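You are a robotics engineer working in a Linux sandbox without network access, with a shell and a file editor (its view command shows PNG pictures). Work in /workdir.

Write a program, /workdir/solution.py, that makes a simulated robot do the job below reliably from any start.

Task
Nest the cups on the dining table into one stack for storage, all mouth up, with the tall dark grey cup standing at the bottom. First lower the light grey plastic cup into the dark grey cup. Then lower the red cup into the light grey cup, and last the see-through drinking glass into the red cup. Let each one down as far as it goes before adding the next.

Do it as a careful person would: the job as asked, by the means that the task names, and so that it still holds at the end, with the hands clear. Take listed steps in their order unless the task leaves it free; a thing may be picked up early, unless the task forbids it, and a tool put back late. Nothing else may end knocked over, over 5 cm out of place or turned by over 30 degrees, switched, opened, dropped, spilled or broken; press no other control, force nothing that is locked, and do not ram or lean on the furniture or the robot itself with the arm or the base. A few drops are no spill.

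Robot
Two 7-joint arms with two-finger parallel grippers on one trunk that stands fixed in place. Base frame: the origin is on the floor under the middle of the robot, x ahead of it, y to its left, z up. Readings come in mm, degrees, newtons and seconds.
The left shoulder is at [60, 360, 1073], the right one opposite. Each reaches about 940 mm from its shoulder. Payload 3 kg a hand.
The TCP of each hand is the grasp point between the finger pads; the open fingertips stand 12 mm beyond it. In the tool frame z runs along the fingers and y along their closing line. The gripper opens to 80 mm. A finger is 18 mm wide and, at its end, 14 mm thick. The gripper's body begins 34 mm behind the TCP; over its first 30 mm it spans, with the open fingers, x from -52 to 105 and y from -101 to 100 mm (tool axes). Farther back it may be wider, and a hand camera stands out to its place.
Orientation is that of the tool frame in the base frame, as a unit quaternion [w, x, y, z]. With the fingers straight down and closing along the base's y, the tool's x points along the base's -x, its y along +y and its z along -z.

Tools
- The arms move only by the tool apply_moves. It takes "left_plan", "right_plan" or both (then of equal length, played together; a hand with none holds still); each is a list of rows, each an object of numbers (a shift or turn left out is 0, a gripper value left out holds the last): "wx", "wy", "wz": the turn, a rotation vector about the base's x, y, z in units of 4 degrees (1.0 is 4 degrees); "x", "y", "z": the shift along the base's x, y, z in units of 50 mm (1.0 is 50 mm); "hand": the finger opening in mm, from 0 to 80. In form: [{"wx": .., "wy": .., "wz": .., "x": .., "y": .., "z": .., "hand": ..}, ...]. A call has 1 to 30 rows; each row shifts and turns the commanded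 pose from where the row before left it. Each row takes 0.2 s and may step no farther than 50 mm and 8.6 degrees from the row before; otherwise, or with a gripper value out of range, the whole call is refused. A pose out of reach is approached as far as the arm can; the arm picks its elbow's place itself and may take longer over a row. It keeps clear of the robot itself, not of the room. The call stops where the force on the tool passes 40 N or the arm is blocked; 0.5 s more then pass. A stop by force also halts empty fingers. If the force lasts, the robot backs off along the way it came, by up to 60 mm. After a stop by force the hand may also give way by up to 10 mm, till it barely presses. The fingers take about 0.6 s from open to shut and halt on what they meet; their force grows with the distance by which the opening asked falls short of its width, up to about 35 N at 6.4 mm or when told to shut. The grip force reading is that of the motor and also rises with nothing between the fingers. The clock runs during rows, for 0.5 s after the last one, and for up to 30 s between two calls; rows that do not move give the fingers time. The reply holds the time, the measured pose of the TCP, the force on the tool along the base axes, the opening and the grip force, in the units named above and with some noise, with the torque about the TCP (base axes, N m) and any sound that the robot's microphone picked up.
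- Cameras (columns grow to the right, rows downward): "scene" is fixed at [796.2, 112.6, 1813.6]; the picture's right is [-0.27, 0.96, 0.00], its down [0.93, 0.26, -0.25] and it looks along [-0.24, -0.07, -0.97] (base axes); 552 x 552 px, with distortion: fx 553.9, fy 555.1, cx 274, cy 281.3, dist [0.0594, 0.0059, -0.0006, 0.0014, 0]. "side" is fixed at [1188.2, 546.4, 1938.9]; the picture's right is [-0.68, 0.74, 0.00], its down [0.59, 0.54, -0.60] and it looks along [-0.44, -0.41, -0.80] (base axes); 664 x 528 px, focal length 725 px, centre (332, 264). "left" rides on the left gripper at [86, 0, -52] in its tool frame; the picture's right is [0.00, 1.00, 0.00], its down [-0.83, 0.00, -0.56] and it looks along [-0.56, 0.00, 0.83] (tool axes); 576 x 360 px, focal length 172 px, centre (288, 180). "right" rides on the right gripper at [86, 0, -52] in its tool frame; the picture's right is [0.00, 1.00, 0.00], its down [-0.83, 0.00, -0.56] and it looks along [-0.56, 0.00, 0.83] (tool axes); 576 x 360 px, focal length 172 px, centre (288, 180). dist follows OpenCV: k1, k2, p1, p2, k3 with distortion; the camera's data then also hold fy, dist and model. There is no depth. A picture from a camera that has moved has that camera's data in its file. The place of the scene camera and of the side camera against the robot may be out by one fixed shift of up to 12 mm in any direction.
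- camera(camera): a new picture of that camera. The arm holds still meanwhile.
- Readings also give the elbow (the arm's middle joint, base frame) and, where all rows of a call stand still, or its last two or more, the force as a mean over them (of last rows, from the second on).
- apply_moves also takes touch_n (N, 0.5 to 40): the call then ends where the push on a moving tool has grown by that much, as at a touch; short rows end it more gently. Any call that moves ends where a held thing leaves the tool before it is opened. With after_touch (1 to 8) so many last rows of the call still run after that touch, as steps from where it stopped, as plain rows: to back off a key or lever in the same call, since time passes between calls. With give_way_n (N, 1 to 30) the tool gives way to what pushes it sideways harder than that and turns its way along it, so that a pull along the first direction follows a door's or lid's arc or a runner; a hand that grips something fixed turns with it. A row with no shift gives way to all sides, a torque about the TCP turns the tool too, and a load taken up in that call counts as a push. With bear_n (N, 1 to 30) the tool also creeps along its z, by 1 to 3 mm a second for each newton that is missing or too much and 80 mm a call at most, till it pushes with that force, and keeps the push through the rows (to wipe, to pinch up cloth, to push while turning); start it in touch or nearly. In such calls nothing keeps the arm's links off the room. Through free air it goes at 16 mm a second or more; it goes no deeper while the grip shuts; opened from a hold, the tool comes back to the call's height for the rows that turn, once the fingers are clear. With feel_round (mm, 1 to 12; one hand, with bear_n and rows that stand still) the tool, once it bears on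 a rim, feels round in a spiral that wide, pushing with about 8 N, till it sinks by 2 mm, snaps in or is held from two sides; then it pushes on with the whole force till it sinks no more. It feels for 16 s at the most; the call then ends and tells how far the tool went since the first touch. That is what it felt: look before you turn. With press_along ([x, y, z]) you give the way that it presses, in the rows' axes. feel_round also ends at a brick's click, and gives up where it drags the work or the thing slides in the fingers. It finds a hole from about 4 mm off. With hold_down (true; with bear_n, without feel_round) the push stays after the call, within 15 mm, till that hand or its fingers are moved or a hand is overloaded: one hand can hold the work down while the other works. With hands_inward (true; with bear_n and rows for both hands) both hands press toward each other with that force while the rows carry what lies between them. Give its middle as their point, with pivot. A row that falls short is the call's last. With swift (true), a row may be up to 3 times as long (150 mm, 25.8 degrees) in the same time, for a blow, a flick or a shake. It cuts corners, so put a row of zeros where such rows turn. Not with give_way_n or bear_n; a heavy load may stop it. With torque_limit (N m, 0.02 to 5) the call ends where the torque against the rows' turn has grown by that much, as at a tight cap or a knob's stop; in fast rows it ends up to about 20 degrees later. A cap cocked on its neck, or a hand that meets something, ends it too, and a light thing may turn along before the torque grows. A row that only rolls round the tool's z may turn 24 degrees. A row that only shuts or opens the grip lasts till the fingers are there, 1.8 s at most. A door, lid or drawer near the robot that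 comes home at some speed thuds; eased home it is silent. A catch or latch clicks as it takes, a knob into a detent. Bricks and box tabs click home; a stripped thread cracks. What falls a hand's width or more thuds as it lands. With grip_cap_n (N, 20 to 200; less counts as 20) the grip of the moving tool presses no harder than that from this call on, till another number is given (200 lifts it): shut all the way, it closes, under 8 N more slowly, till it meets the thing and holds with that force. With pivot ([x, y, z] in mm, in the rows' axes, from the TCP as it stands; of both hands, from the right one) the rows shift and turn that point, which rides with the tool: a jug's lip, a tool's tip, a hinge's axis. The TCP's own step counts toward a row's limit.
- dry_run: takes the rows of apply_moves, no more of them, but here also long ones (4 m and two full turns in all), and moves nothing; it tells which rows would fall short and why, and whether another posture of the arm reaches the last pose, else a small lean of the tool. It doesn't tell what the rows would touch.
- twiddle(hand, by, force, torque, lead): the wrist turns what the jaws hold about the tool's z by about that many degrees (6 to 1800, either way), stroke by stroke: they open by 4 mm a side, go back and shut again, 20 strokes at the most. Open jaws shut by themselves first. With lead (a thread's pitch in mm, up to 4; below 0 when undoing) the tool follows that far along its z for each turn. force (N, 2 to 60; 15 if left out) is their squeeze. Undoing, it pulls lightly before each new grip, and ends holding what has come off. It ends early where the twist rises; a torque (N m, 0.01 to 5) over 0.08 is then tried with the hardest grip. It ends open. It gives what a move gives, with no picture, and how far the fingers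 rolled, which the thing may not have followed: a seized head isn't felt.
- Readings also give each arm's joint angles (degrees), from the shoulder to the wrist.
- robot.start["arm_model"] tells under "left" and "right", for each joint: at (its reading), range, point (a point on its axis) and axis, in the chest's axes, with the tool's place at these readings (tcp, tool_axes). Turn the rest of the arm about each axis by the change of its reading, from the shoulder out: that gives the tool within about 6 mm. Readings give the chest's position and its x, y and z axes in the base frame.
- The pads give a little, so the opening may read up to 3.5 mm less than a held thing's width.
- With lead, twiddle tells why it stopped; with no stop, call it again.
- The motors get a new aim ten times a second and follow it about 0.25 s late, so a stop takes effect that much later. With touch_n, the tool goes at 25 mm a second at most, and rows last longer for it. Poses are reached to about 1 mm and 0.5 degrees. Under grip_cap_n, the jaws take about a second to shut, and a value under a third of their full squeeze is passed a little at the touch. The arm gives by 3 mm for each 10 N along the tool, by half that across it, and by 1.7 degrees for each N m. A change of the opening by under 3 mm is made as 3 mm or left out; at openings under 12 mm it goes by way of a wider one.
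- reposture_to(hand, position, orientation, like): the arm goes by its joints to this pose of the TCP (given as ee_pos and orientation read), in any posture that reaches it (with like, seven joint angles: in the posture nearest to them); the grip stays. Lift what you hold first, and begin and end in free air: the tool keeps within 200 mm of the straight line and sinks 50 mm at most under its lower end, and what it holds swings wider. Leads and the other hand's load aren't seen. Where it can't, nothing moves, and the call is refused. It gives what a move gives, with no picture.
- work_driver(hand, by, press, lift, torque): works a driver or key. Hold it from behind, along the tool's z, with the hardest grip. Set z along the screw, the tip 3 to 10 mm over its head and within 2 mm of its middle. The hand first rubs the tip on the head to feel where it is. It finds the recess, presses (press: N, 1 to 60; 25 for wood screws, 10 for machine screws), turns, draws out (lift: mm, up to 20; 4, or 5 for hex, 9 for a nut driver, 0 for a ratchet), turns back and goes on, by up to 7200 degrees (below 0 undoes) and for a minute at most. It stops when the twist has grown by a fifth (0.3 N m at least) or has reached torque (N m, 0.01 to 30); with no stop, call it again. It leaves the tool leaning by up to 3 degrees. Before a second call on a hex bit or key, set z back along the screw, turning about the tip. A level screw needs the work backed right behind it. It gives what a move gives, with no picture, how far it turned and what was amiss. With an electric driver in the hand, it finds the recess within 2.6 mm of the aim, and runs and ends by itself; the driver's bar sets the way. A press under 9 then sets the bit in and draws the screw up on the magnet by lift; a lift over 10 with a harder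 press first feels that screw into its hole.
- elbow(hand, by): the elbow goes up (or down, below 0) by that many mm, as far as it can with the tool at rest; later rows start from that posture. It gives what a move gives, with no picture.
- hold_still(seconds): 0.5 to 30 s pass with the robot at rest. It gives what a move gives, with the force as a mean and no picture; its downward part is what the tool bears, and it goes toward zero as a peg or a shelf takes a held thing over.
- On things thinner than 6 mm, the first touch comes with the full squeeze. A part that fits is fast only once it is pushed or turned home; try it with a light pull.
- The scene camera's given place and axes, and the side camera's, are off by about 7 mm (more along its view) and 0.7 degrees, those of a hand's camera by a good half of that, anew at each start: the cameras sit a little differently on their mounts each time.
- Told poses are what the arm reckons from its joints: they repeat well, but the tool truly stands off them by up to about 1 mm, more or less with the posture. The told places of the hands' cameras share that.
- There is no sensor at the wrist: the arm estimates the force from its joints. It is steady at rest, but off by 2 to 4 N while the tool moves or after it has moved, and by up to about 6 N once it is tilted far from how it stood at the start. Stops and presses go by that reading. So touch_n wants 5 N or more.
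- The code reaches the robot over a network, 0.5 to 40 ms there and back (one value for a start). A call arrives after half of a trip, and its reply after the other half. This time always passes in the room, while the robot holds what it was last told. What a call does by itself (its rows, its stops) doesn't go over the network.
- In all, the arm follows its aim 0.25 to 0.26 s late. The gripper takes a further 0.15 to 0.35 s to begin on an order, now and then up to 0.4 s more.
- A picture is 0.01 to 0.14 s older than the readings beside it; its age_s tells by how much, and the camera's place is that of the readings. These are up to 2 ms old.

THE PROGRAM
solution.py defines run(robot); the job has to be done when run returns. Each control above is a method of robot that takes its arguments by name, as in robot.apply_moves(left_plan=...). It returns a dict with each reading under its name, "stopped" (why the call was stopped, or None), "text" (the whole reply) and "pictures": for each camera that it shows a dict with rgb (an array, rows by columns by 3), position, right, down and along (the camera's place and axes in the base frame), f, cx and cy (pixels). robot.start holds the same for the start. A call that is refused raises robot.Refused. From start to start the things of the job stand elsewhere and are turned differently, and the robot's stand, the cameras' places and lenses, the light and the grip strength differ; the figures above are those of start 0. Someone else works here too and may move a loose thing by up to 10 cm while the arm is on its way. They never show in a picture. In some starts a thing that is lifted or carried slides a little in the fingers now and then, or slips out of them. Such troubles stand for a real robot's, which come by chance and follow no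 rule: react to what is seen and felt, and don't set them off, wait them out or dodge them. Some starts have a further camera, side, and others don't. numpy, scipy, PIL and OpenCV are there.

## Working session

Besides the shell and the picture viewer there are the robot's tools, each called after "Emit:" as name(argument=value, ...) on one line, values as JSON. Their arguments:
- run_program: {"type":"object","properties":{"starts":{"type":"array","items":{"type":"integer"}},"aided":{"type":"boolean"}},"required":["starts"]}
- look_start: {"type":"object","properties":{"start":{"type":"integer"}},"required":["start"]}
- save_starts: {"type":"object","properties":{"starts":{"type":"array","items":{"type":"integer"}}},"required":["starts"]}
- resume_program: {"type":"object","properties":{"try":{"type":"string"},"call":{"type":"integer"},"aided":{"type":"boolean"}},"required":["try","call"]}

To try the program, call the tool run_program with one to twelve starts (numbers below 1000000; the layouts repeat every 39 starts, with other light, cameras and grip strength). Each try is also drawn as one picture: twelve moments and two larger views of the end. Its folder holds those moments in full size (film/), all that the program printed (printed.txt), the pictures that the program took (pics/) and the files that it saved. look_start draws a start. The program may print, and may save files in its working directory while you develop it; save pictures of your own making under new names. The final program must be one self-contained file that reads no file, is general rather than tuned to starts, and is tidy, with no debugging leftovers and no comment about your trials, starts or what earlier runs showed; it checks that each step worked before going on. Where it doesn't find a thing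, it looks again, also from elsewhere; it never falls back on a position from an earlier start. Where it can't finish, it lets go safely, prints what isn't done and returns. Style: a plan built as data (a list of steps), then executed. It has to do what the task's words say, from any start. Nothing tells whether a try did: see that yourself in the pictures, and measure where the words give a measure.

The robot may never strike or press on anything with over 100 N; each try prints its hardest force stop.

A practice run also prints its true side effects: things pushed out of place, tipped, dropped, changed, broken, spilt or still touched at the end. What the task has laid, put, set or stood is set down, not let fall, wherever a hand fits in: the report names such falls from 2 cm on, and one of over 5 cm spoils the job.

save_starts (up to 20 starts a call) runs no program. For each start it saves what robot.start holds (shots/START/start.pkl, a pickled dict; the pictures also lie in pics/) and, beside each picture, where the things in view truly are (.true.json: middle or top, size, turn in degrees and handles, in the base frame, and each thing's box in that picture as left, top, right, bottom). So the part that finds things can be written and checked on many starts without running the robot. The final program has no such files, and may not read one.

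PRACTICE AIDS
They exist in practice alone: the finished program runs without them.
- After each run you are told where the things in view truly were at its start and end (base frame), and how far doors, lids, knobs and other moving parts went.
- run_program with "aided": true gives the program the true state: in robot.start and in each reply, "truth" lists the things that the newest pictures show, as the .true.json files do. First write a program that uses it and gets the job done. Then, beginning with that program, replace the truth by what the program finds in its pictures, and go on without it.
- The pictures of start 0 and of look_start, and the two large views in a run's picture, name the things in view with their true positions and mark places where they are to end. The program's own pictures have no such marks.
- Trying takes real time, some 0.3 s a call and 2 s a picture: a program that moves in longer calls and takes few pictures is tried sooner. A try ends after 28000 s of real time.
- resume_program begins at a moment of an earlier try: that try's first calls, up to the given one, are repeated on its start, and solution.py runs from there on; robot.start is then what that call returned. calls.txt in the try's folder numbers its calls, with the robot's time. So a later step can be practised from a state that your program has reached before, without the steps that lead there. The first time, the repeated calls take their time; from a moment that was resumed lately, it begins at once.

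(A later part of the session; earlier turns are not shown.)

Emit:
run_program(starts=[2033,2034,2035,2036,2037,2038,2039,2040,2041,2042,2043,2044])

```text
start 2033: the program ran to its end; ended at 141 s after 100 calls; force stops 0; side effects: none; picture: runs/019_start2033/film.png
truly, at the start (base frame, mm): plastic cup middle [668.0, 66.0, 814.0], turned 94.0 degrees; tall plastic cup middle [529.0, 115.0, 824.0], turned -139.0 degrees; plastic cup middle [682.0, 238.0, 805.0], turned 14.0 degrees; drinking glass middle [851.0, -170.0, 813.0], turned -45.0 degrees; lid middle [699.0, 405.0, 816.0], turned 135.0 degrees; bottle cap middle [415.0, 183.0, 767.0], turned 135.0 degrees; modelling clay tub middle [699.0, 405.0, 789.0], turned 135.0 degrees; charging cable middle [614.0, 434.0, 740.0]
truly, at the end (base frame, mm): plastic cup middle [528.0, 114.0, 884.0], turned 111.0 degrees; tall plastic cup middle [528.0, 114.0, 824.0], turned -136.0 degrees; plastic cup middle [528.0, 114.0, 935.0], turned -1.0 degrees; drinking glass middle [527.0, 115.0, 977.0], turned -61.0 degrees
truly, parts that move: keyboard delete key slides from 0 (shut) to 2 (open) mm: -0 at the start, -0 to -0 on the way, -0 at the end; keyboard zero key slides from 0 (shut) to 2 (open) mm: -0 at the start, -0 to -0 on the way, -0 at the end; keyboard nine key slides from 0 (shut) to 2 (open) mm: -0 at the start, -0 to -0 on the way, -0 at the end; keyboard enter key slides from 0 (shut) to 2 (open) mm: -0 at the start, -0 to -0 on the way, -0 at the end; keyboard eight key slides from 0 (shut) to 2 (open) mm: -0 at the start, -0 to -0 on the way, -0 at the end; keyboard p key slides from 0 (shut) to 2 (open) mm: -0 at the start, -0 to -0 on the way, -0 at the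 end; keyboard five key slides from 0 (shut) to 2 (open) mm: -0 at the start, -0 to -0 on the way, -0 at the end; keyboard six key slides from 0 (shut) to 2 (open) mm: -0 at the start, -0 to -0 on the way, -0 at the end
The light grey cup is in the dark grey cup.
The red cup is in the light grey cup.
The drinking glass is in the red cup.

start 2034: the program ran to its end; ended at 137 s after 100 calls; force stops 0; side effects: none; picture: runs/019_start2034/film.png
truly, at the start (base frame, mm): plastic cup middle [700.0, 133.0, 814.0], turned 60.0 degrees; tall plastic cup middle [550.0, 197.0, 824.0], turned -40.0 degrees; plastic cup middle [709.0, 313.0, 805.0], turned -32.0 degrees; drinking glass middle [738.0, -9.0, 813.0], turned -27.0 degrees; lid middle [699.0, 476.0, 816.0], turned 135.0 degrees; bottle cap middle [415.0, 254.0, 767.0], turned 135.0 degrees; modelling clay tub middle [699.0, 476.0, 789.0], turned 135.0 degrees; charging cable middle [614.0, 505.0, 740.0]
truly, at the end (base frame, mm): plastic cup middle [550.0, 200.0, 884.0], turned 61.0 degrees; tall plastic cup middle [550.0, 200.0, 824.0], turned -43.0 degrees; plastic cup middle [550.0, 200.0, 936.0], turned -52.0 degrees; drinking glass middle [550.0, 200.0, 978.0], turned -16.0 degrees
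truly, parts that move: keyboard delete key slides from 0 (shut) to 2 (open) mm: -0 at the start, -0 to -0 on the way, -0 at the end; keyboard zero key slides from 0 (shut) to 2 (open) mm: -0 at the start, -0 to -0 on the way, -0 at the end; keyboard nine key slides from 0 (shut) to 2 (open) mm: -0 at the start, -0 to -0 on the way, -0 at the end; keyboard p key slides from 0 (shut) to 2 (open) mm: -0 at the start, -0 to -0 on the way, -0 at the end; keyboard enter key slides from 0 (shut) to 2 (open) mm: -0 at the start, -0 to -0 on the way, -0 at the end; keyboard eight key slides from 0 (shut) to 2 (open) mm: -0 at the start, -0 to -0 on the way, -0 at the end; keyboard o key slides from 0 (shut) to 2 (open) mm: -0 at the start, -0 to -0 on the way, -0 at the end; keyboard shift key slides from 0 (shut) to 2 (open) mm: -0 at the start, -0 to -0 on the way, -0 at the end
The light grey cup is in the dark grey cup.
The red cup is in the light grey cup.
The drinking glass is in the red cup.

start 2035: the program ran to its end; ended at 186 s after 129 calls; force stops 0; side effects: none; picture: runs/019_start2035/film.png
truly, at the start (base frame, mm): plastic cup middle [704.0, 82.0, 814.0], turned -178.0 degrees; tall plastic cup middle [533.0, 143.0, 824.0], turned -125.0 degrees; plastic cup middle [742.0, 310.0, 805.0], turned 140.0 degrees; drinking glass middle [803.0, -74.0, 813.0], turned 121.0 degrees; bottle cap middle [415.0, 183.0, 767.0], turned 135.0 degrees; lid middle [699.0, 405.0, 816.0], turned 135.0 degrees
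truly, at the end (base frame, mm): plastic cup middle [534.0, 142.0, 885.0], turned 171.0 degrees; tall plastic cup middle [534.0, 142.0, 824.0], turned -122.0 degrees; plastic cup middle [534.0, 142.0, 935.0], turned 95.0 degrees; drinking glass middle [534.0, 142.0, 978.0], turned 86.0 degrees
truly, parts that move: keyboard delete key slides from 0 (shut) to 2 (open) mm: -0 at the start, -0 to -0 on the way, -0 at the end; keyboard zero key slides from 0 (shut) to 2 (open) mm: -0 at the start, -0 to -0 on the way, -0 at the end; keyboard enter key slides from 0 (shut) to 2 (open) mm: -0 at the start, -0 to -0 on the way, -0 at the end; keyboard nine key slides from 0 (shut) to 2 (open) mm: -0 at the start, -0 to -0 on the way, -0 at the end; keyboard p key slides from 0 (shut) to 2 (open) mm: -0 at the start, -0 to -0 on the way, -0 at the end; keyboard o key slides from 0 (shut) to 2 (open) mm: -0 at the start, -0 to -0 on the way, -0 at the end; keyboard eight key slides from 0 (shut) to 2 (open) mm: -0 at the start, -0 to -0 on the way, -0 at the end; keyboard seven key slides from 0 (shut) to 2 (open) mm: -0 at the start, -0 to -0 on the way, -0 at the end
The light grey cup is in the dark grey cup.
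The red cup is in the light grey cup.
Setback: the drinking glass is no longer between the fingers.
The drinking glass is in the red cup.

start 2036: the program ran to its end; ended at 147 s after 106 calls; force stops 0; side effects: none; picture: runs/019_start2036/film.png
truly, at the start (base frame, mm): plastic cup middle [754.0, 33.0, 814.0], turned -133.0 degrees; tall plastic cup middle [548.0, 87.0, 824.0], turned 63.0 degrees; plastic cup middle [771.0, 233.0, 805.0], turned -119.0 degrees; drinking glass middle [791.0, -114.0, 813.0], turned 76.0 degrees; lid middle [735.0, 370.0, 816.0], turned 135.0 degrees; modelling clay tub middle [735.0, 370.0, 789.0], turned 135.0 degrees
truly, at the end (base frame, mm): plastic cup middle [549.0, 89.0, 885.0], turned -118.0 degrees; tall plastic cup middle [549.0, 89.0, 824.0], turned 67.0 degrees; plastic cup middle [549.0, 88.0, 935.0], turned -118.0 degrees; drinking glass middle [548.0, 88.0, 977.0], turned 52.0 degrees
truly, parts that move: keyboard delete key slides from 0 (shut) to 2 (open) mm: -0 at the start, -0 to -0 on the way, -0 at the end; keyboard zero key slides from 0 (shut) to 2 (open) mm: -0 at the start, -0 to -0 on the way, -0 at the end; keyboard nine key slides from 0 (shut) to 2 (open) mm: -0 at the start, -0 to -0 on the way, -0 at the end; keyboard p key slides from 0 (shut) to 2 (open) mm: -0 at the start, -0 to -0 on the way, -0 at the end; keyboard eight key slides from 0 (shut) to 2 (open) mm: -0 at the start, -0 to -0 on the way, -0 at the end; keyboard enter key slides from 0 (shut) to 2 (open) mm: -0 at the start, -0 to -0 on the way, -0 at the end; keyboard seven key slides from 0 (shut) to 2 (open) mm: -0 at the start, -0 to -0 on the way, -0 at the end; keyboard o key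 slides from 0 (shut) to 2 (open) mm: -0 at the start, -0 to -0 on the way, -0 at the end
The light grey cup is in the dark grey cup.
The red cup is in the light grey cup.
The drinking glass is in the red cup.

start 2037: the program ran to its end; ended at 134 s after 100 calls; force stops 0; side effects: none; picture: runs/019_start2037/film.png
truly, at the start (base frame, mm): plastic cup middle [567.0, 52.0, 814.0], turned 53.0 degrees; tall plastic cup middle [465.0, 119.0, 824.0], turned 104.0 degrees; plastic cup middle [688.0, 281.0, 805.0], turned -93.0 degrees; drinking glass middle [747.0, -124.0, 813.0], turned 35.0 degrees; lid middle [629.0, 405.0, 816.0], turned 135.0 degrees; modelling clay tub middle [629.0, 405.0, 789.0], turned 135.0 degrees; charging cable middle [543.0, 434.0, 740.0]
truly, at the end (base frame, mm): plastic cup middle [464.0, 120.0, 885.0], turned 38.0 degrees; tall plastic cup middle [464.0, 120.0, 824.0], turned 105.0 degrees; plastic cup middle [465.0, 120.0, 935.0], turned -106.0 degrees; drinking glass middle [464.0, 119.0, 977.0], turned 65.0 degrees; lid middle [629.0, 405.0, 816.0], turned 135.0 degrees
truly, parts that move: keyboard delete key slides from 0 (shut) to 2 (open) mm: -0 at the start, -0 to -0 on the way, -0 at the end; keyboard zero key slides from 0 (shut) to 2 (open) mm: -0 at the start, -0 to -0 on the way, -0 at the end; keyboard nine key slides from 0 (shut) to 2 (open) mm: -0 at the start, -0 to -0 on the way, -0 at the end; keyboard p key slides from 0 (shut) to 2 (open) mm: -0 at the start, -0 to -0 on the way, -0 at the end; keyboard enter key slides from 0 (shut) to 2 (open) mm: -0 at the start, -0 to -0 on the way, -0 at the end; keyboard eight key slides from 0 (shut) to 2 (open) mm: -0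 at the start, -0 to -0 on the way, -0 at the end; keyboard shift key slides from 0 (shut) to 2 (open) mm: -0 at the start, -0 to -0 on the way, -0 at the end; keyboard right key slides from 0 (shut) to 2 (open) mm: -0 at the start, -0 to -0 on the way, -0 at the end
The light grey cup is in the dark grey cup.
The red cup is in the light grey cup.
The drinking glass is in the red cup.

start 2038: the program ran to its end; ended at 152 s after 112 calls; force stops 0; side effects: none; picture: runs/019_start2038/film.png
truly, at the start (base frame, mm): plastic cup middle [664.0, 45.0, 814.0], turned 135.0 degrees; tall plastic cup middle [536.0, 109.0, 824.0], turned -36.0 degrees; plastic cup middle [747.0, 238.0, 805.0], turned -145.0 degrees; drinking glass middle [820.0, -69.0, 813.0], turned 127.0 degrees; lid middle [699.0, 405.0, 816.0], turned 135.0 degrees; modelling clay tub middle [699.0, 405.0, 789.0], turned 135.0 degrees
truly, at the end (base frame, mm): plastic cup middle [535.0, 110.0, 885.0], turned 147.0 degrees; tall plastic cup middle [535.0, 110.0, 824.0], turned -37.0 degrees; plastic cup middle [535.0, 111.0, 936.0], turned -174.0 degrees; drinking glass middle [535.0, 111.0, 979.0], turned 115.0 degrees
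truly, parts that move: keyboard delete key slides from 0 (shut) to 2 (open) mm: -0 at the start, -0 to -0 on the way, -0 at the end; keyboard enter key slides from 0 (shut) to 2 (open) mm: -0 at the start, -0 to -0 on the way, -0 at the end; keyboard zero key slides from 0 (shut) to 2 (open) mm: -0 at the start, -0 to -0 on the way, -0 at the end; keyboard nine key slides from 0 (shut) to 2 (open) mm: -0 at the start, -0 to -0 on the way, -0 at the end; keyboard p key slides from 0 (shut) to 2 (open) mm: -0 at the start, -0 to -0 on the way, -0 at the end; keyboard eight key slides from 0 (shut) to 2 (open) mm: -0 at the start, -0 to -0 on the way, -0 at the end; keyboard shift key slides from 0 (shut) to 2 (open) mm: -0 at the start, -0 to -0 on the way, -0 at the end; keyboard seven key slides from 0 (shut) to 2 (open) mm: -0 at the start, -0 to -0 on the way, -0 at the end
The light grey cup is in the dark grey cup.
The red cup is in the light grey cup.
The drinking glass is in the red cup.

start 2039: the program ran to its end; ended at 146 s after 101 calls; force stops 0; side effects: none; picture: runs/019_start2039/film.png
truly, at the start (base frame, mm): plastic cup middle [684.0, 105.0, 814.0], turned 76.0 degrees; tall plastic cup middle [557.0, 161.0, 824.0], turned 135.0 degrees; plastic cup middle [764.0, 306.0, 805.0], turned 58.0 degrees; drinking glass middle [809.0, 18.0, 813.0], turned -45.0 degrees
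truly, at the end (base frame, mm): plastic cup middle [556.0, 162.0, 886.0], turned 58.0 degrees; tall plastic cup middle [556.0, 162.0, 824.0], turned 134.0 degrees; plastic cup middle [556.0, 162.0, 937.0], turned 18.0 degrees; drinking glass middle [556.0, 162.0, 979.0], turned -85.0 degrees
truly, parts that move: keyboard delete key slides from 0 (shut) to 2 (open) mm: -0 at the start, -0 to -0 on the way, -0 at the end; keyboard zero key slides from 0 (shut) to 2 (open) mm: -0 at the start, -0 to -0 on the way, -0 at the end; keyboard nine key slides from 0 (shut) to 2 (open) mm: -0 at the start, -0 to -0 on the way, -0 at the end; keyboard p key slides from 0 (shut) to 2 (open) mm: -0 at the start, -0 to -0 on the way, -0 at the end; keyboard enter key slides from 0 (shut) to 2 (open) mm: -0 at the start, -0 to -0 on the way, -0 at the end; keyboard eight key slides from 0 (shut) to 2 (open) mm: -0 at the start, -0 to -0 on the way, -0 at the end; keyboard seven key slides from 0 (shut) to 2 (open) mm: -0 at the start, -0 to -0 on the way, -0 at the end; keyboard o key slides from 0 (shut) to 2 (open) mm: -0 at the start, -0 to -0 on the way, -0 at the end
The light grey cup is in the dark grey cup.
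The red cup is in the light grey cup.
The drinking glass is in the red cup.

start 2040: the program ran to its end; ended at 148 s after 106 calls; force stops 0; side effects: none; picture: runs/019_start2040/film.png
truly, at the start (base frame, mm): plastic cup middle [600.0, 71.0, 814.0], turned 25.0 degrees; tall plastic cup middle [486.0, 161.0, 824.0], turned 135.0 degrees; plastic cup middle [676.0, 218.0, 805.0], turned 133.0 degrees; drinking glass middle [775.0, 16.0, 813.0], turned -9.0 degrees; lid middle [664.0, 440.0, 816.0], turned 135.0 degrees; modelling clay tub middle [664.0, 440.0, 789.0], turned 135.0 degrees
truly, at the end (base frame, mm): plastic cup middle [486.0, 163.0, 885.0], turned -2.0 degrees; tall plastic cup middle [486.0, 163.0, 824.0], turned 137.0 degrees; plastic cup middle [486.0, 163.0, 936.0], turned 137.0 degrees; drinking glass middle [486.0, 163.0, 979.0], turned -82.0 degrees; lid middle [664.0, 440.0, 816.0], turned 135.0 degrees
truly, parts that move: keyboard delete key slides from 0 (shut) to 2 (open) mm: -0 at the start, -0 to -0 on the way, -0 at the end; keyboard zero key slides from 0 (shut) to 2 (open) mm: -0 at the start, -0 to -0 on the way, -0 at the end; keyboard nine key slides from 0 (shut) to 2 (open) mm: -0 at the start, -0 to -0 on the way, -0 at the end; keyboard p key slides from 0 (shut) to 2 (open) mm: -0 at the start, -0 to -0 on the way, -0 at the end; keyboard eight key slides from 0 (shut) to 2 (open) mm: -0 at the start, -0 to -0 on the way, -0 at the end; keyboard enter key slides from 0 (shut) to 2 (open) mm: -0 at the start, -0 to -0 on the way, -0 at the end; keyboard shift key slides from 0 (shut) to 2 (open) mm: -0 at the start, -0 to -0 on the way, -0 at the end; keyboard colon key slides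 from 0 (shut) to 2 (open) mm: -0 at the start, -0 to -0 on the way, -0 at the end
The light grey cup is in the dark grey cup.
The red cup is in the light grey cup.
The drinking glass is in the red cup.

start 2041: the program ran to its end; ended at 139 s after 99 calls; force stops 0; side effects: none; picture: runs/019_start2041/film.png
truly, at the start (base frame, mm): plastic cup middle [721.0, 105.0, 814.0], turned -141.0 degrees; tall plastic cup middle [551.0, 149.0, 824.0], turned -41.0 degrees; plastic cup middle [735.0, 260.0, 805.0], turned 46.0 degrees; drinking glass middle [768.0, -3.0, 813.0], turned -67.0 degrees; bottle cap middle [450.0, 219.0, 767.0], turned 135.0 degrees; lid middle [735.0, 440.0, 816.0], turned 135.0 degrees
truly, at the end (base frame, mm): plastic cup middle [552.0, 149.0, 885.0], turned -150.0 degrees; tall plastic cup middle [552.0, 149.0, 824.0], turned -37.0 degrees; plastic cup middle [552.0, 149.0, 937.0], turned 35.0 degrees; drinking glass middle [552.0, 149.0, 979.0], turned -95.0 degrees
truly, parts that move: keyboard delete key slides from 0 (shut) to 2 (open) mm: -0 at the start, -0 to -0 on the way, -0 at the end; keyboard zero key slides from 0 (shut) to 2 (open) mm: -0 at the start, -0 to -0 on the way, -0 at the end; keyboard nine key slides from 0 (shut) to 2 (open) mm: -0 at the start, -0 to -0 on the way, -0 at the end; keyboard enter key slides from 0 (shut) to 2 (open) mm: -0 at the start, -0 to -0 on the way, -0 at the end; keyboard p key slides from 0 (shut) to 2 (open) mm: -0 at the start, -0 to -0 on the way, -0 at the end; keyboard eight key slides from 0 (shut) to 2 (open) mm: -0 at the start, -0 to -0 on the way, -0 at the end; keyboard shift key slides from 0 (shut) to 2 (open) mm: -0 at the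 start, -0 to -0 on the way, -0 at the end; keyboard seven key slides from 0 (shut) to 2 (open) mm: -0 at the start, -0 to -0 on the way, -0 at the end
The light grey cup is in the dark grey cup.
The red cup is in the light grey cup.
The drinking glass is in the red cup.

start 2042: the program ran to its end; ended at 142 s after 105 calls; force stops 0; side effects: none; picture: runs/019_start2042/film.png
truly, at the start (base frame, mm): plastic cup middle [617.0, 57.0, 814.0], turned -25.0 degrees; tall plastic cup middle [451.0, 126.0, 824.0], turned 135.0 degrees; plastic cup middle [636.0, 240.0, 805.0], turned 7.0 degrees; drinking glass middle [698.0, -36.0, 813.0], turned 166.0 degrees; lid middle [629.0, 405.0, 816.0], turned 135.0 degrees; modelling clay tub middle [629.0, 405.0, 789.0], turned 135.0 degrees; charging cable middle [543.0, 434.0, 740.0]
truly, at the end (base frame, mm): plastic cup middle [454.0, 127.0, 884.0], turned -10.0 degrees; tall plastic cup middle [454.0, 127.0, 824.0], turned 138.0 degrees; plastic cup middle [454.0, 127.0, 935.0], turned -14.0 degrees; drinking glass middle [454.0, 127.0, 977.0], turned -170.0 degrees; lid middle [629.0, 405.0, 816.0], turned 135.0 degrees
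truly, parts that move: keyboard delete key slides from 0 (shut) to 2 (open) mm: -0 at the start, -0 to -0 on the way, -0 at the end; keyboard zero key slides from 0 (shut) to 2 (open) mm: -0 at the start, -0 to -0 on the way, -0 at the end; keyboard nine key slides from 0 (shut) to 2 (open) mm: -0 at the start, -0 to -0 on the way, -0 at the end; keyboard p key slides from 0 (shut) to 2 (open) mm: -0 at the start, -0 to -0 on the way, -0 at the end; keyboard enter key slides from 0 (shut) to 2 (open) mm: -0 at the start, -0 to -0 on the way, -0 at the end; keyboard o key slides from 0 (shut) to 2 (open) mm: -0 at the start, -0 to -0 on the way, -0 at the end; keyboard colon key slides from 0 (shut) to 2 (open) mm: -0 at the start, -0 to -0 on the way, -0 at the end; keyboard eight key slides from 0 (shut) to 2 (open) mm: -0 at the start, -0 to -0 on the way, -0 at the end
The light grey cup is in the dark grey cup.
The red cup is in the light grey cup.
The drinking glass is in the red cup.

start 2043: the program ran to its end; ended at 139 s after 99 calls; force stops 0; side effects: none; picture: runs/019_start2043/film.png
truly, at the start (base frame, mm): plastic cup middle [683.0, 117.0, 814.0], turned 128.0 degrees; tall plastic cup middle [573.0, 180.0, 824.0], turned 19.0 degrees; plastic cup middle [752.0, 315.0, 805.0], turned -25.0 degrees; drinking glass middle [785.0, 40.0, 813.0], turned 152.0 degrees; bottle cap middle [450.0, 219.0, 767.0], turned 135.0 degrees; lid middle [735.0, 440.0, 816.0], turned 135.0 degrees
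truly, at the end (base frame, mm): plastic cup middle [574.0, 181.0, 885.0], turned 132.0 degrees; tall plastic cup middle [574.0, 181.0, 824.0], turned 23.0 degrees; plastic cup middle [575.0, 181.0, 935.0], turned -43.0 degrees; drinking glass middle [574.0, 181.0, 977.0], turned 157.0 degrees
truly, parts that move: keyboard delete key slides from 0 (shut) to 2 (open) mm: -0 at the start, -0 to -0 on the way, -0 at the end; keyboard zero key slides from 0 (shut) to 2 (open) mm: -0 at the start, -0 to -0 on the way, -0 at the end; keyboard nine key slides from 0 (shut) to 2 (open) mm: -0 at the start, -0 to -0 on the way, -0 at the end; keyboard enter key slides from 0 (shut) to 2 (open) mm: -0 at the start, -0 to -0 on the way, -0 at the end; keyboard p key slides from 0 (shut) to 2 (open) mm: -0 at the start, -0 to -0 on the way, -0 at the end; keyboard eight key slides from 0 (shut) to 2 (open) mm: -0 at the start, -0 to -0 on the way, -0 at the end; keyboard o key slides from 0 (shut) to 2 (open) mm: -0 at the start, -0 to -0 on the way, -0 at the end; keyboard seven key slides from 0 (shut) to 2 (open) mm: -0 at the start, -0 to -0 on the way, -0 at the end
The light grey cup is in the dark grey cup.
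The red cup is in the light grey cup.
The drinking glass is in the red cup.

start 2044: the program ran to its end; ended at 140 s after 96 calls; force stops 0; side effects: none; picture: runs/019_start2044/film.png
truly, at the start (base frame, mm): plastic cup middle [643.0, 33.0, 814.0], turned 105.0 degrees; tall plastic cup middle [521.0, 126.0, 824.0], turned 135.0 degrees; plastic cup middle [737.0, 308.0, 805.0], turned -56.0 degrees; drinking glass middle [864.0, -160.0, 813.0], turned -118.0 degrees; lid middle [699.0, 405.0, 816.0], turned 135.0 degrees; modelling clay tub middle [699.0, 405.0, 789.0], turned 135.0 degrees
truly, at the end (base frame, mm): plastic cup middle [521.0, 127.0, 884.0], turned 108.0 degrees; tall plastic cup middle [521.0, 127.0, 824.0], turned 140.0 degrees; plastic cup middle [521.0, 127.0, 935.0], turned -72.0 degrees; drinking glass middle [521.0, 127.0, 978.0], turned -134.0 degrees
truly, parts that move: keyboard delete key slides from 0 (shut) to 2 (open) mm: -0 at the start, -0 to -0 on the way, -0 at the end; keyboard zero key slides from 0 (shut) to 2 (open) mm: -0 at the start, -0 to -0 on the way, -0 at the end; keyboard nine key slides from 0 (shut) to 2 (open) mm: -0 at the start, -0 to -0 on the way, -0 at the end; keyboard p key slides from 0 (shut) to 2 (open) mm: -0 at the start, -0 to -0 on the way, -0 at the end; keyboard eight key slides from 0 (shut) to 2 (open) mm: -0 at the start, -0 to -0 on the way, -0 at the end; keyboard enter key slides from 0 (shut) to 2 (open) mm: -0 at the start, -0 to -0 on the way, -0 at the end; keyboard six key slides from 0 (shut) to 2 (open) mm: -0 at the start, -0 to -0 on the way, -0 at the end; keyboard five key slides from 0 (shut) to 2 (open) mm: -0 at the start,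 -0 to -0 on the way, -0 at the end
The light grey cup is in the dark grey cup.
The red cup is in the light grey cup.
The drinking glass is in the red cup.
```

Emit:
run_program(starts=[2045,2046,2047,2048,2049,2050,2051,2052,2053,2063,2064,2065])

```text
start 2045: the program ran to its end; ended at 131 s after 101 calls; force stops 0; side effects: none; picture: runs/020_start2045/film.png
truly, at the start (base frame, mm): plastic cup middle [593.0, 45.0, 814.0], turned 135.0 degrees; tall plastic cup middle [451.0, 126.0, 824.0], turned 135.0 degrees; plastic cup middle [612.0, 264.0, 805.0], turned 132.0 degrees; drinking glass middle [815.0, -216.0, 813.0], turned -128.0 degrees; lid middle [629.0, 405.0, 816.0], turned 135.0 degrees; modelling clay tub middle [629.0, 405.0, 789.0], turned 135.0 degrees; charging cable middle [543.0, 434.0, 740.0]
truly, at the end (base frame, mm): plastic cup middle [450.0, 126.0, 885.0], turned 136.0 degrees; tall plastic cup middle [450.0, 126.0, 824.0], turned 132.0 degrees; plastic cup middle [450.0, 126.0, 937.0], turned 132.0 degrees; drinking glass middle [450.0, 126.0, 979.0], turned -147.0 degrees; lid middle [629.0, 405.0, 816.0], turned 135.0 degrees
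truly, parts that move: keyboard delete key slides from 0 (shut) to 2 (open) mm: -0 at the start, -0 to -0 on the way, -0 at the end; keyboard zero key slides from 0 (shut) to 2 (open) mm: -0 at the start, -0 to -0 on the way, -0 at the end; keyboard nine key slides from 0 (shut) to 2 (open) mm: -0 at the start, -0 to -0 on the way, -0 at the end; keyboard p key slides from 0 (shut) to 2 (open) mm: -0 at the start, -0 to -0 on the way, -0 at the end; keyboard eight key slides from 0 (shut) to 2 (open) mm: -0 at the start, -0 to -0 on the way, -0 at the end; keyboard enter key slides from 0 (shut) to 2 (open) mm: -0 at the start, -0 to -0 on the way, -0 at the end; keyboard o key slides from 0 (shut) to 2 (open) mm: -0 at the start, -0 to -0 on the way, -0 at the end; keyboard seven key slides from 0 (shut) to 2 (open) mm: -0 at the start, -0 to -0 on the way, -0 at the end
The light grey cup is in the dark grey cup.
The red cup is in the light grey cup.
The drinking glass is in the red cup.

start 2046: the program ran to its end; ended at 143 s after 102 calls; force stops 0; side effects: none; picture: runs/020_start2046/film.png
truly, at the start (base frame, mm): plastic cup middle [643.0, 129.0, 814.0], turned 121.0 degrees; tall plastic cup middle [521.0, 197.0, 824.0], turned 135.0 degrees; plastic cup middle [677.0, 330.0, 805.0], turned 30.0 degrees; drinking glass middle [894.0, -115.0, 813.0], turned 32.0 degrees; lid middle [699.0, 476.0, 816.0], turned 135.0 degrees; modelling clay tub middle [699.0, 476.0, 789.0], turned 135.0 degrees; charging cable middle [614.0, 505.0, 740.0]; bottle cap middle [415.0, 254.0, 767.0], turned 135.0 degrees
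truly, at the end (base frame, mm): plastic cup middle [521.0, 199.0, 885.0], turned 98.0 degrees; tall plastic cup middle [521.0, 199.0, 824.0], turned 130.0 degrees; plastic cup middle [521.0, 199.0, 935.0], turned 21.0 degrees; drinking glass middle [521.0, 199.0, 977.0], turned 18.0 degrees
truly, parts that move: keyboard delete key slides from 0 (shut) to 2 (open) mm: -0 at the start, -0 to -0 on the way, -0 at the end; keyboard zero key slides from 0 (shut) to 2 (open) mm: -0 at the start, -0 to -0 on the way, -0 at the end; keyboard nine key slides from 0 (shut) to 2 (open) mm: -0 at the start, -0 to -0 on the way, -0 at the end; keyboard p key slides from 0 (shut) to 2 (open) mm: -0 at the start, -0 to -0 on the way, -0 at the end; keyboard enter key slides from 0 (shut) to 2 (open) mm: -0 at the start, -0 to -0 on the way, -0 at the end; keyboard eight key slides from 0 (shut) to 2 (open) mm: -0 at the start, -0 to -0 on the way, -0 at the end; keyboard four key slides from 0 (shut) to 2 (open) mm: -0 at the start, -0 to -0 on the way, -0 at the end; keyboard five key slides from 0 (shut) to 2 (open) mm: -0 at the start, -0 to -0 on the way, -0 at the end
The light grey cup is in the dark grey cup.
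The red cup is in the light grey cup.
The drinking glass is in the red cup.

start 2047: the program ran to its end; ended at 143 s after 103 calls; force stops 0; side effects: none; picture: runs/020_start2047/film.png
truly, at the start (base frame, mm): plastic cup middle [701.0, 29.0, 814.0], turned -159.0 degrees; tall plastic cup middle [557.0, 91.0, 824.0], turned 135.0 degrees; plastic cup middle [728.0, 224.0, 805.0], turned -3.0 degrees; drinking glass middle [820.0, -78.0, 813.0], turned 178.0 degrees; bottle cap middle [450.0, 148.0, 767.0], turned 135.0 degrees; lid middle [735.0, 370.0, 816.0], turned 135.0 degrees; modelling clay tub middle [735.0, 370.0, 789.0], turned 135.0 degrees; charging cable middle [650.0, 399.0, 740.0]
truly, at the end (base frame, mm): plastic cup middle [559.0, 91.0, 884.0], turned 178.0 degrees; tall plastic cup middle [559.0, 91.0, 824.0], turned 138.0 degrees; plastic cup middle [559.0, 91.0, 935.0], turned -5.0 degrees; drinking glass middle [559.0, 91.0, 978.0], turned -150.0 degrees
truly, parts that move: keyboard delete key slides from 0 (shut) to 2 (open) mm: -0 at the start, -0 to -0 on the way, -0 at the end; keyboard enter key slides from 0 (shut) to 2 (open) mm: -0 at the start, -0 to -0 on the way, -0 at the end; keyboard p key slides from 0 (shut) to 2 (open) mm: -0 at the start, -0 to -0 on the way, -0 at the end; keyboard colon key slides from 0 (shut) to 2 (open) mm: -0 at the start, -0 to -0 on the way, -0 at the end; keyboard shift key slides from 0 (shut) to 2 (open) mm: -0 at the start, -0 to -0 on the way, -0 at the end; keyboard slash key slides from 0 (shut) to 2 (open) mm: -0 at the start, -0 to -0 on the way, -0 at the end; keyboard zero key slides from 0 (shut) to 2 (open) mm: -0 at the start, -0 to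 -0 on the way, -0 at the end; keyboard nine key slides from 0 (shut) to 2 (open) mm: -0 at the start, -0 to -0 on the way, -0 at the end
The light grey cup is in the dark grey cup.
The red cup is in the light grey cup.
The drinking glass is in the red cup.

start 2048: the program ran to its end; ended at 133 s after 102 calls; force stops 0; side effects: none; picture: runs/020_start2048/film.png
truly, at the start (base frame, mm): plastic cup middle [646.0, 66.0, 814.0], turned -12.0 degrees; tall plastic cup middle [521.0, 126.0, 824.0], turned 135.0 degrees; plastic cup middle [691.0, 251.0, 805.0], turned -140.0 degrees; drinking glass middle [745.0, -76.0, 813.0], turned -171.0 degrees; bottle cap middle [415.0, 183.0, 767.0], turned 135.0 degrees
truly, at the end (base frame, mm): plastic cup middle [522.0, 126.0, 885.0], turned -8.0 degrees; tall plastic cup middle [522.0, 126.0, 824.0], turned 138.0 degrees; plastic cup middle [523.0, 127.0, 936.0], turned -155.0 degrees; drinking glass middle [522.0, 127.0, 978.0], turned -147.0 degrees
truly, parts that move: keyboard delete key slides from 0 (shut) to 2 (open) mm: -0 at the start, -0 to -0 on the way, -0 at the end; keyboard zero key slides from 0 (shut) to 2 (open) mm: -0 at the start, -0 to -0 on the way, -0 at the end; keyboard nine key slides from 0 (shut) to 2 (open) mm: -0 at the start, -0 to -0 on the way, -0 at the end; keyboard p key slides from 0 (shut) to 2 (open) mm: -0 at the start, -0 to -0 on the way, -0 at the end; keyboard enter key slides from 0 (shut) to 2 (open) mm: -0 at the start, -0 to -0 on the way, -0 at the end; keyboard eight key slides from 0 (shut) to 2 (open) mm: -0 at the start, -0 to -0 on the way, -0 at the end; keyboard seven key slides from 0 (shut) to 2 (open) mm: -0 at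 the start, -0 to -0 on the way, -0 at the end; keyboard six key slides from 0 (shut) to 2 (open) mm: -0 at the start, -0 to -0 on the way, -0 at the end
The light grey cup is in the dark grey cup.
The red cup is in the light grey cup.
The drinking glass is in the red cup.

start 2049: the program ran to its end; ended at 126 s after 97 calls; force stops 0; side effects: none; picture: runs/020_start2049/film.png
truly, at the start (base frame, mm): plastic cup middle [494.0, -442.0, 814.0], turned 179.0 degrees; tall plastic cup middle [456.0, -319.0, 824.0], turned -121.0 degrees; plastic cup middle [610.0, -361.0, 805.0], turned 150.0 degrees; drinking glass middle [493.0, -542.0, 813.0], turned 28.0 degrees
truly, at the end (base frame, mm): plastic cup middle [457.0, -317.0, 885.0], turned 170.0 degrees; tall plastic cup middle [457.0, -317.0, 824.0], turned -123.0 degrees; plastic cup middle [457.0, -317.0, 937.0], turned 139.0 degrees; drinking glass middle [457.0, -317.0, 979.0], turned 57.0 degrees
truly, parts that move: keyboard delete key slides from 0 (shut) to 2 (open) mm: -0 at the start, -0 to -0 on the way, -0 at the end; keyboard zero key slides from 0 (shut) to 2 (open) mm: -0 at the start, -0 to -0 on the way, -0 at the end; keyboard nine key slides from 0 (shut) to 2 (open) mm: -0 at the start, -0 to -0 on the way, -0 at the end; keyboard enter key slides from 0 (shut) to 2 (open) mm: -0 at the start, -0 to -0 on the way, -0 at the end; keyboard p key slides from 0 (shut) to 2 (open) mm: -0 at the start, -0 to -0 on the way, -0 at the end; keyboard eight key slides from 0 (shut) to 2 (open) mm: -0 at the start, -0 to -0 on the way, -0 at the end; keyboard shift key slides from 0 (shut) to 2 (open) mm: -0 at the start, -0 to -0 on the way, -0 at the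 end; keyboard o key slides from 0 (shut) to 2 (open) mm: -0 at the start, -0 to -0 on the way, -0 at the end
The light grey cup is in the dark grey cup.
The red cup is in the light grey cup.
The drinking glass is in the red cup.

start 2050: the program ran to its end; ended at 164 s after 119 calls; force stops 0; side effects: none; picture: runs/020_start2050/film.png
truly, at the start (base frame, mm): plastic cup middle [726.0, 141.0, 814.0], turned -35.0 degrees; tall plastic cup middle [605.0, 226.0, 824.0], turned 123.0 degrees; plastic cup middle [774.0, 250.0, 805.0], turned -45.0 degrees; drinking glass middle [844.0, -43.0, 813.0], turned 25.0 degrees; lid middle [735.0, 440.0, 816.0], turned 135.0 degrees; modelling clay tub middle [735.0, 440.0, 789.0], turned 135.0 degrees; bottle cap middle [450.0, 219.0, 767.0], turned 135.0 degrees; charging cable middle [650.0, 470.0, 740.0]
truly, at the end (base frame, mm): plastic cup middle [587.0, 230.0, 884.0], turned -24.0 degrees; tall plastic cup middle [587.0, 230.0, 824.0], turned 116.0 degrees; plastic cup middle [587.0, 230.0, 933.0], turned -95.0 degrees; drinking glass middle [590.0, 231.0, 975.0], turned 18.0 degrees
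truly, parts that move: keyboard delete key slides from 0 (shut) to 2 (open) mm: -0 at the start, -0 to -0 on the way, -0 at the end; keyboard zero key slides from 0 (shut) to 2 (open) mm: -0 at the start, -0 to -0 on the way, -0 at the end; keyboard enter key slides from 0 (shut) to 2 (open) mm: -0 at the start, -0 to -0 on the way, -0 at the end; keyboard nine key slides from 0 (shut) to 2 (open) mm: -0 at the start, -0 to -0 on the way, -0 at the end; keyboard p key slides from 0 (shut) to 2 (open) mm: -0 at the start, -0 to -0 on the way, -0 at the end; keyboard o key slides from 0 (shut) to 2 (open) mm: -0 at the start, -0 to -0 on the way, -0 at the end; keyboard shift key slides from 0 (shut) to 2 (open) mm: -0 at the start, -0 to -0 on the way, -0 at the end; keyboard eight key slides from 0 (shut) to 2 (open) mm: -0 at the start, -0 to -0 on the way, -0 at the end
The light grey cup is in the dark grey cup.
The red cup is in the light grey cup.
The drinking glass is in the red cup.

start 2051: the program ran to its end; ended at 128 s after 95 calls; force stops 0; side effects: none; picture: runs/020_start2051/film.png
truly, at the start (base frame, mm): plastic cup middle [596.0, 103.0, 814.0], turned -147.0 degrees; tall plastic cup middle [486.0, 161.0, 824.0], turned 135.0 degrees; plastic cup middle [689.0, 252.0, 805.0], turned -87.0 degrees; drinking glass middle [741.0, 21.0, 813.0], turned -163.0 degrees; lid middle [664.0, 440.0, 816.0], turned 135.0 degrees; modelling clay tub middle [664.0, 440.0, 789.0], turned 135.0 degrees; charging cable middle [579.0, 470.0, 740.0]
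truly, at the end (base frame, mm): plastic cup middle [486.0, 160.0, 886.0], turned -148.0 degrees; tall plastic cup middle [486.0, 160.0, 824.0], turned 135.0 degrees; plastic cup middle [486.0, 160.0, 937.0], turned -107.0 degrees; drinking glass middle [486.0, 160.0, 979.0], turned 170.0 degrees; lid middle [664.0, 440.0, 816.0], turned 135.0 degrees
truly, parts that move: keyboard delete key slides from 0 (shut) to 2 (open) mm: -0 at the start, -0 to -0 on the way, -0 at the end; keyboard zero key slides from 0 (shut) to 2 (open) mm: -0 at the start, -0 to -0 on the way, -0 at the end; keyboard p key slides from 0 (shut) to 2 (open) mm: -0 at the start, -0 to -0 on the way, -0 at the end; keyboard enter key slides from 0 (shut) to 2 (open) mm: -0 at the start, -0 to -0 on the way, -0 at the end; keyboard shift key slides from 0 (shut) to 2 (open) mm: -0 at the start, -0 to -0 on the way, -0 at the end; keyboard right key slides from 0 (shut) to 2 (open) mm: -0 at the start, -0 to -0 on the way, -0 at the end; keyboard nine key slides from 0 (shut) to 2 (open) mm: -0 at the start, -0 to -0 on the way, -0 at the end; keyboard eight key slides from 0 (shut) to 2 (open) mm: -0 at the start, -0 to -0 on the way, -0 at the end
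The light grey cup is in the dark grey cup.
The red cup is in the light grey cup.
The drinking glass is in the red cup.

start 2052: the program ran to its end; ended at 143 s after 101 calls; force stops 0; side effects: none; picture: runs/020_start2052/film.png
truly, at the start (base frame, mm): plastic cup middle [649.0, 123.0, 814.0], turned 57.0 degrees; tall plastic cup middle [486.0, 161.0, 824.0], turned 135.0 degrees; plastic cup middle [697.0, 330.0, 805.0], turned 17.0 degrees; drinking glass middle [919.0, -175.0, 813.0], turned 55.0 degrees; lid middle [664.0, 440.0, 816.0], turned 135.0 degrees; modelling clay tub middle [664.0, 440.0, 789.0], turned 135.0 degrees; charging cable middle [579.0, 470.0, 740.0]
truly, at the end (base frame, mm): plastic cup middle [484.0, 160.0, 886.0], turned 55.0 degrees; tall plastic cup middle [484.0, 160.0, 824.0], turned 132.0 degrees; plastic cup middle [485.0, 161.0, 937.0], turned -17.0 degrees; drinking glass middle [484.0, 160.0, 979.0], turned 10.0 degrees; lid middle [664.0, 440.0, 816.0], turned 135.0 degrees
truly, parts that move: keyboard delete key slides from 0 (shut) to 2 (open) mm: -0 at the start, -0 to -0 on the way, -0 at the end; keyboard zero key slides from 0 (shut) to 2 (open) mm: -0 at the start, -0 to -0 on the way, -0 at the end; keyboard enter key slides from 0 (shut) to 2 (open) mm: -0 at the start, -0 to -0 on the way, -0 at the end; keyboard nine key slides from 0 (shut) to 2 (open) mm: -0 at the start, -0 to -0 on the way, -0 at the end; keyboard p key slides from 0 (shut) to 2 (open) mm: -0 at the start, -0 to -0 on the way, -0 at the end; keyboard eight key slides from 0 (shut) to 2 (open) mm: -0 at the start, -0 to -0 on the way, -0 at the end; keyboard three key slides from 0 (shut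) to 2 (open) mm: -0 at the start, -0 to -0 on the way, -0 at the end; keyboard four key slides from 0 (shut) to 2 (open) mm: -0 at the start, -0 to -0 on the way, -0 at the end
The light grey cup is in the dark grey cup.
The red cup is in the light grey cup.
The drinking glass is in the red cup.

start 2053: the program ran to its end; ended at 145 s after 103 calls; force stops 0; side effects: none; picture: runs/020_start2053/film.png
truly, at the start (base frame, mm): plastic cup middle [626.0, 65.0, 814.0], turned 58.0 degrees; tall plastic cup middle [521.0, 126.0, 824.0], turned 135.0 degrees; plastic cup middle [699.0, 228.0, 805.0], turned -41.0 degrees; drinking glass middle [813.0, -137.0, 813.0], turned 127.0 degrees; lid middle [699.0, 405.0, 816.0], turned 135.0 degrees; modelling clay tub middle [699.0, 405.0, 789.0], turned 135.0 degrees
truly, at the end (base frame, mm): plastic cup middle [519.0, 128.0, 884.0], turned 28.0 degrees; tall plastic cup middle [519.0, 128.0, 824.0], turned 140.0 degrees; plastic cup middle [519.0, 128.0, 935.0], turned -40.0 degrees; drinking glass middle [519.0, 128.0, 978.0], turned 110.0 degrees
truly, parts that move: keyboard delete key slides from 0 (shut) to 2 (open) mm: -0 at the start, -0 to -0 on the way, -0 at the end; keyboard zero key slides from 0 (shut) to 2 (open) mm: -0 at the start, -0 to -0 on the way, -0 at the end; keyboard nine key slides from 0 (shut) to 2 (open) mm: -0 at the start, -0 to -0 on the way, -0 at the end; keyboard p key slides from 0 (shut) to 2 (open) mm: -0 at the start, -0 to -0 on the way, -0 at the end; keyboard enter key slides from 0 (shut) to 2 (open) mm: -0 at the start, -0 to -0 on the way, -0 at the end; keyboard eight key slides from 0 (shut) to 2 (open) mm: -0 at the start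, -0 to -0 on the way, -0 at the end; keyboard shift key slides from 0 (shut) to 2 (open) mm: -0 at the start, -0 to -0 on the way, -0 at the end; keyboard o key slides from 0 (shut) to 2 (open) mm: -0 at the start, -0 to -0 on the way, -0 at the end
The light grey cup is in the dark grey cup.
The red cup is in the light grey cup.
The drinking glass is in the red cup.

start 2063: the program ran to its end; ended at 167 s after 114 calls; force stops 0; side effects: none; picture: runs/020_start2063/film.png
truly, at the start (base frame, mm): plastic cup middle [708.0, 20.0, 814.0], turned -15.0 degrees; tall plastic cup middle [521.0, 126.0, 824.0], turned 135.0 degrees; plastic cup middle [740.0, 282.0, 805.0], turned 112.0 degrees; drinking glass middle [907.0, -167.0, 813.0], turned 113.0 degrees; lid middle [699.0, 405.0, 816.0], turned 135.0 degrees; modelling clay tub middle [699.0, 405.0, 789.0], turned 135.0 degrees; charging cable middle [614.0, 434.0, 740.0]; bottle cap middle [415.0, 183.0, 767.0], turned 135.0 degrees
truly, at the end (base frame, mm): plastic cup middle [521.0, 127.0, 885.0], turned 25.0 degrees; tall plastic cup middle [521.0, 127.0, 824.0], turned 131.0 degrees; plastic cup middle [521.0, 127.0, 937.0], turned 92.0 degrees; drinking glass middle [521.0, 127.0, 979.0], turned 99.0 degrees
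truly, parts that move: keyboard delete key slides from 0 (shut) to 2 (open) mm: -0 at the start, -0 to -0 on the way, -0 at the end; keyboard zero key slides from 0 (shut) to 2 (open) mm: -0 at the start, -0 to -0 on the way, -0 at the end; keyboard nine key slides from 0 (shut) to 2 (open) mm: -0 at the start, -0 to -0 on the way, -0 at the end; keyboard eight key slides from 0 (shut) to 2 (open) mm: -0 at the start, -0 to -0 on the way, -0 at the end; keyboard p key slides from 0 (shut) to 2 (open) mm: -0 at the start, -0 to -0 on the way, -0 at the end; keyboard seven key slides from 0 (shut) to 2 (open) mm: -0 at the start, -0 to -0 on the way, -0 at the end; keyboard o key slides from 0 (shut) to 2 (open) mm: -0 at the start, -0 to -0 on the way, -0 at the end; keyboard six key slides from 0 (shut) to 2 (open) mm: -0 at the start, -0 to -0 on the way, -0 at the end
The light grey cup is in the dark grey cup.
The red cup is in the light grey cup.
The drinking glass is in the red cup.

start 2064: the program ran to its end; ended at 140 s after 102 calls; force stops 0; side effects: none; picture: runs/020_start2064/film.png
truly, at the start (base frame, mm): plastic cup middle [628.0, 45.0, 814.0], turned 74.0 degrees; tall plastic cup middle [465.0, 180.0, 824.0], turned 124.0 degrees; plastic cup middle [700.0, 276.0, 805.0], turned -66.0 degrees; drinking glass middle [824.0, -139.0, 813.0], turned 104.0 degrees; lid middle [664.0, 440.0, 816.0], turned 135.0 degrees; modelling clay tub middle [664.0, 440.0, 789.0], turned 135.0 degrees; charging cable middle [579.0, 470.0, 740.0]; bottle cap middle [379.0, 219.0, 767.0], turned 135.0 degrees
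truly, at the end (base frame, mm): plastic cup middle [464.0, 178.0, 885.0], turned 76.0 degrees; tall plastic cup middle [464.0, 178.0, 824.0], turned 117.0 degrees; plastic cup middle [464.0, 178.0, 936.0], turned -64.0 degrees; drinking glass middle [464.0, 178.0, 978.0], turned 57.0 degrees; lid middle [664.0, 440.0, 816.0], turned 135.0 degrees
truly, parts that move: keyboard delete key slides from 0 (shut) to 2 (open) mm: -0 at the start, -0 to -0 on the way, -0 at the end; keyboard zero key slides from 0 (shut) to 2 (open) mm: -0 at the start, -0 to -0 on the way, -0 at the end; keyboard nine key slides from 0 (shut) to 2 (open) mm: -0 at the start, -0 to -0 on the way, -0 at the end; keyboard eight key slides from 0 (shut) to 2 (open) mm: -0 at the start, -0 to -0 on the way, -0 at the end; keyboard p key slides from 0 (shut) to 2 (open) mm: -0 at the start, -0 to -0 on the way, -0 at the end; keyboard o key slides from 0 (shut) to 2 (open) mm: -0 at the start, -0 to -0 on the way, -0 at the end; keyboard seven key slides from 0 (shut) to 2 (open) mm: -0 at the start, -0 to -0 on the way, -0 at the end; keyboard enter key slides from 0 (shut) to 2 (open) mm: -0 at the start, -0 to -0 on the way, -0 at the end
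The light grey cup is in the dark grey cup.
The red cup is in the light grey cup.
The drinking glass is in the red cup.

start 2065: the program ran to its end; ended at 150 s after 104 calls; force stops 0; side effects: none; picture: runs/020_start2065/film.png
truly, at the start (base frame, mm): plastic cup middle [708.0, 5.0, 814.0], turned -27.0 degrees; tall plastic cup middle [573.0, 74.0, 824.0], turned 21.0 degrees; plastic cup middle [780.0, 238.0, 805.0], turned 68.0 degrees; drinking glass middle [884.0, -182.0, 813.0], turned -174.0 degrees; lid middle [735.0, 370.0, 816.0], turned 135.0 degrees; modelling clay tub middle [735.0, 370.0, 789.0], turned 135.0 degrees; charging cable middle [650.0, 399.0, 740.0]; bottle cap middle [450.0, 148.0, 767.0], turned 135.0 degrees
truly, at the end (base frame, mm): plastic cup middle [574.0, 74.0, 885.0], turned -20.0 degrees; tall plastic cup middle [574.0, 74.0, 824.0], turned 21.0 degrees; plastic cup middle [574.0, 74.0, 936.0], turned 57.0 degrees; drinking glass middle [573.0, 75.0, 978.0], turned 130.0 degrees
truly, parts that move: keyboard delete key slides from 0 (shut) to 2 (open) mm: -0 at the start, -0 to -0 on the way, -0 at the end; keyboard zero key slides from 0 (shut) to 2 (open) mm: -0 at the start, -0 to -0 on the way, -0 at the end; keyboard nine key slides from 0 (shut) to 2 (open) mm: -0 at the start, -0 to -0 on the way, -0 at the end; keyboard eight key slides from 0 (shut) to 2 (open) mm: -0 at the start, -0 to -0 on the way, -0 at the end; keyboard p key slides from 0 (shut) to 2 (open) mm: -0 at the start, -0 to -0 on the way, -0 at the end; keyboard seven key slides from 0 (shut) to 2 (open) mm: -0 at the start, -0 to -0 on the way, -0 at the end; keyboard o key slides from 0 (shut) to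 2 (open) mm: -0 at the start, -0 to -0 on the way, -0 at the end; keyboard six key slides from 0 (shut) to 2 (open) mm: -0 at the start, -0 to -0 on the way, -0 at the end
The light grey cup is in the dark grey cup.
The red cup is in the light grey cup.
The drinking glass is in the red cup.
```

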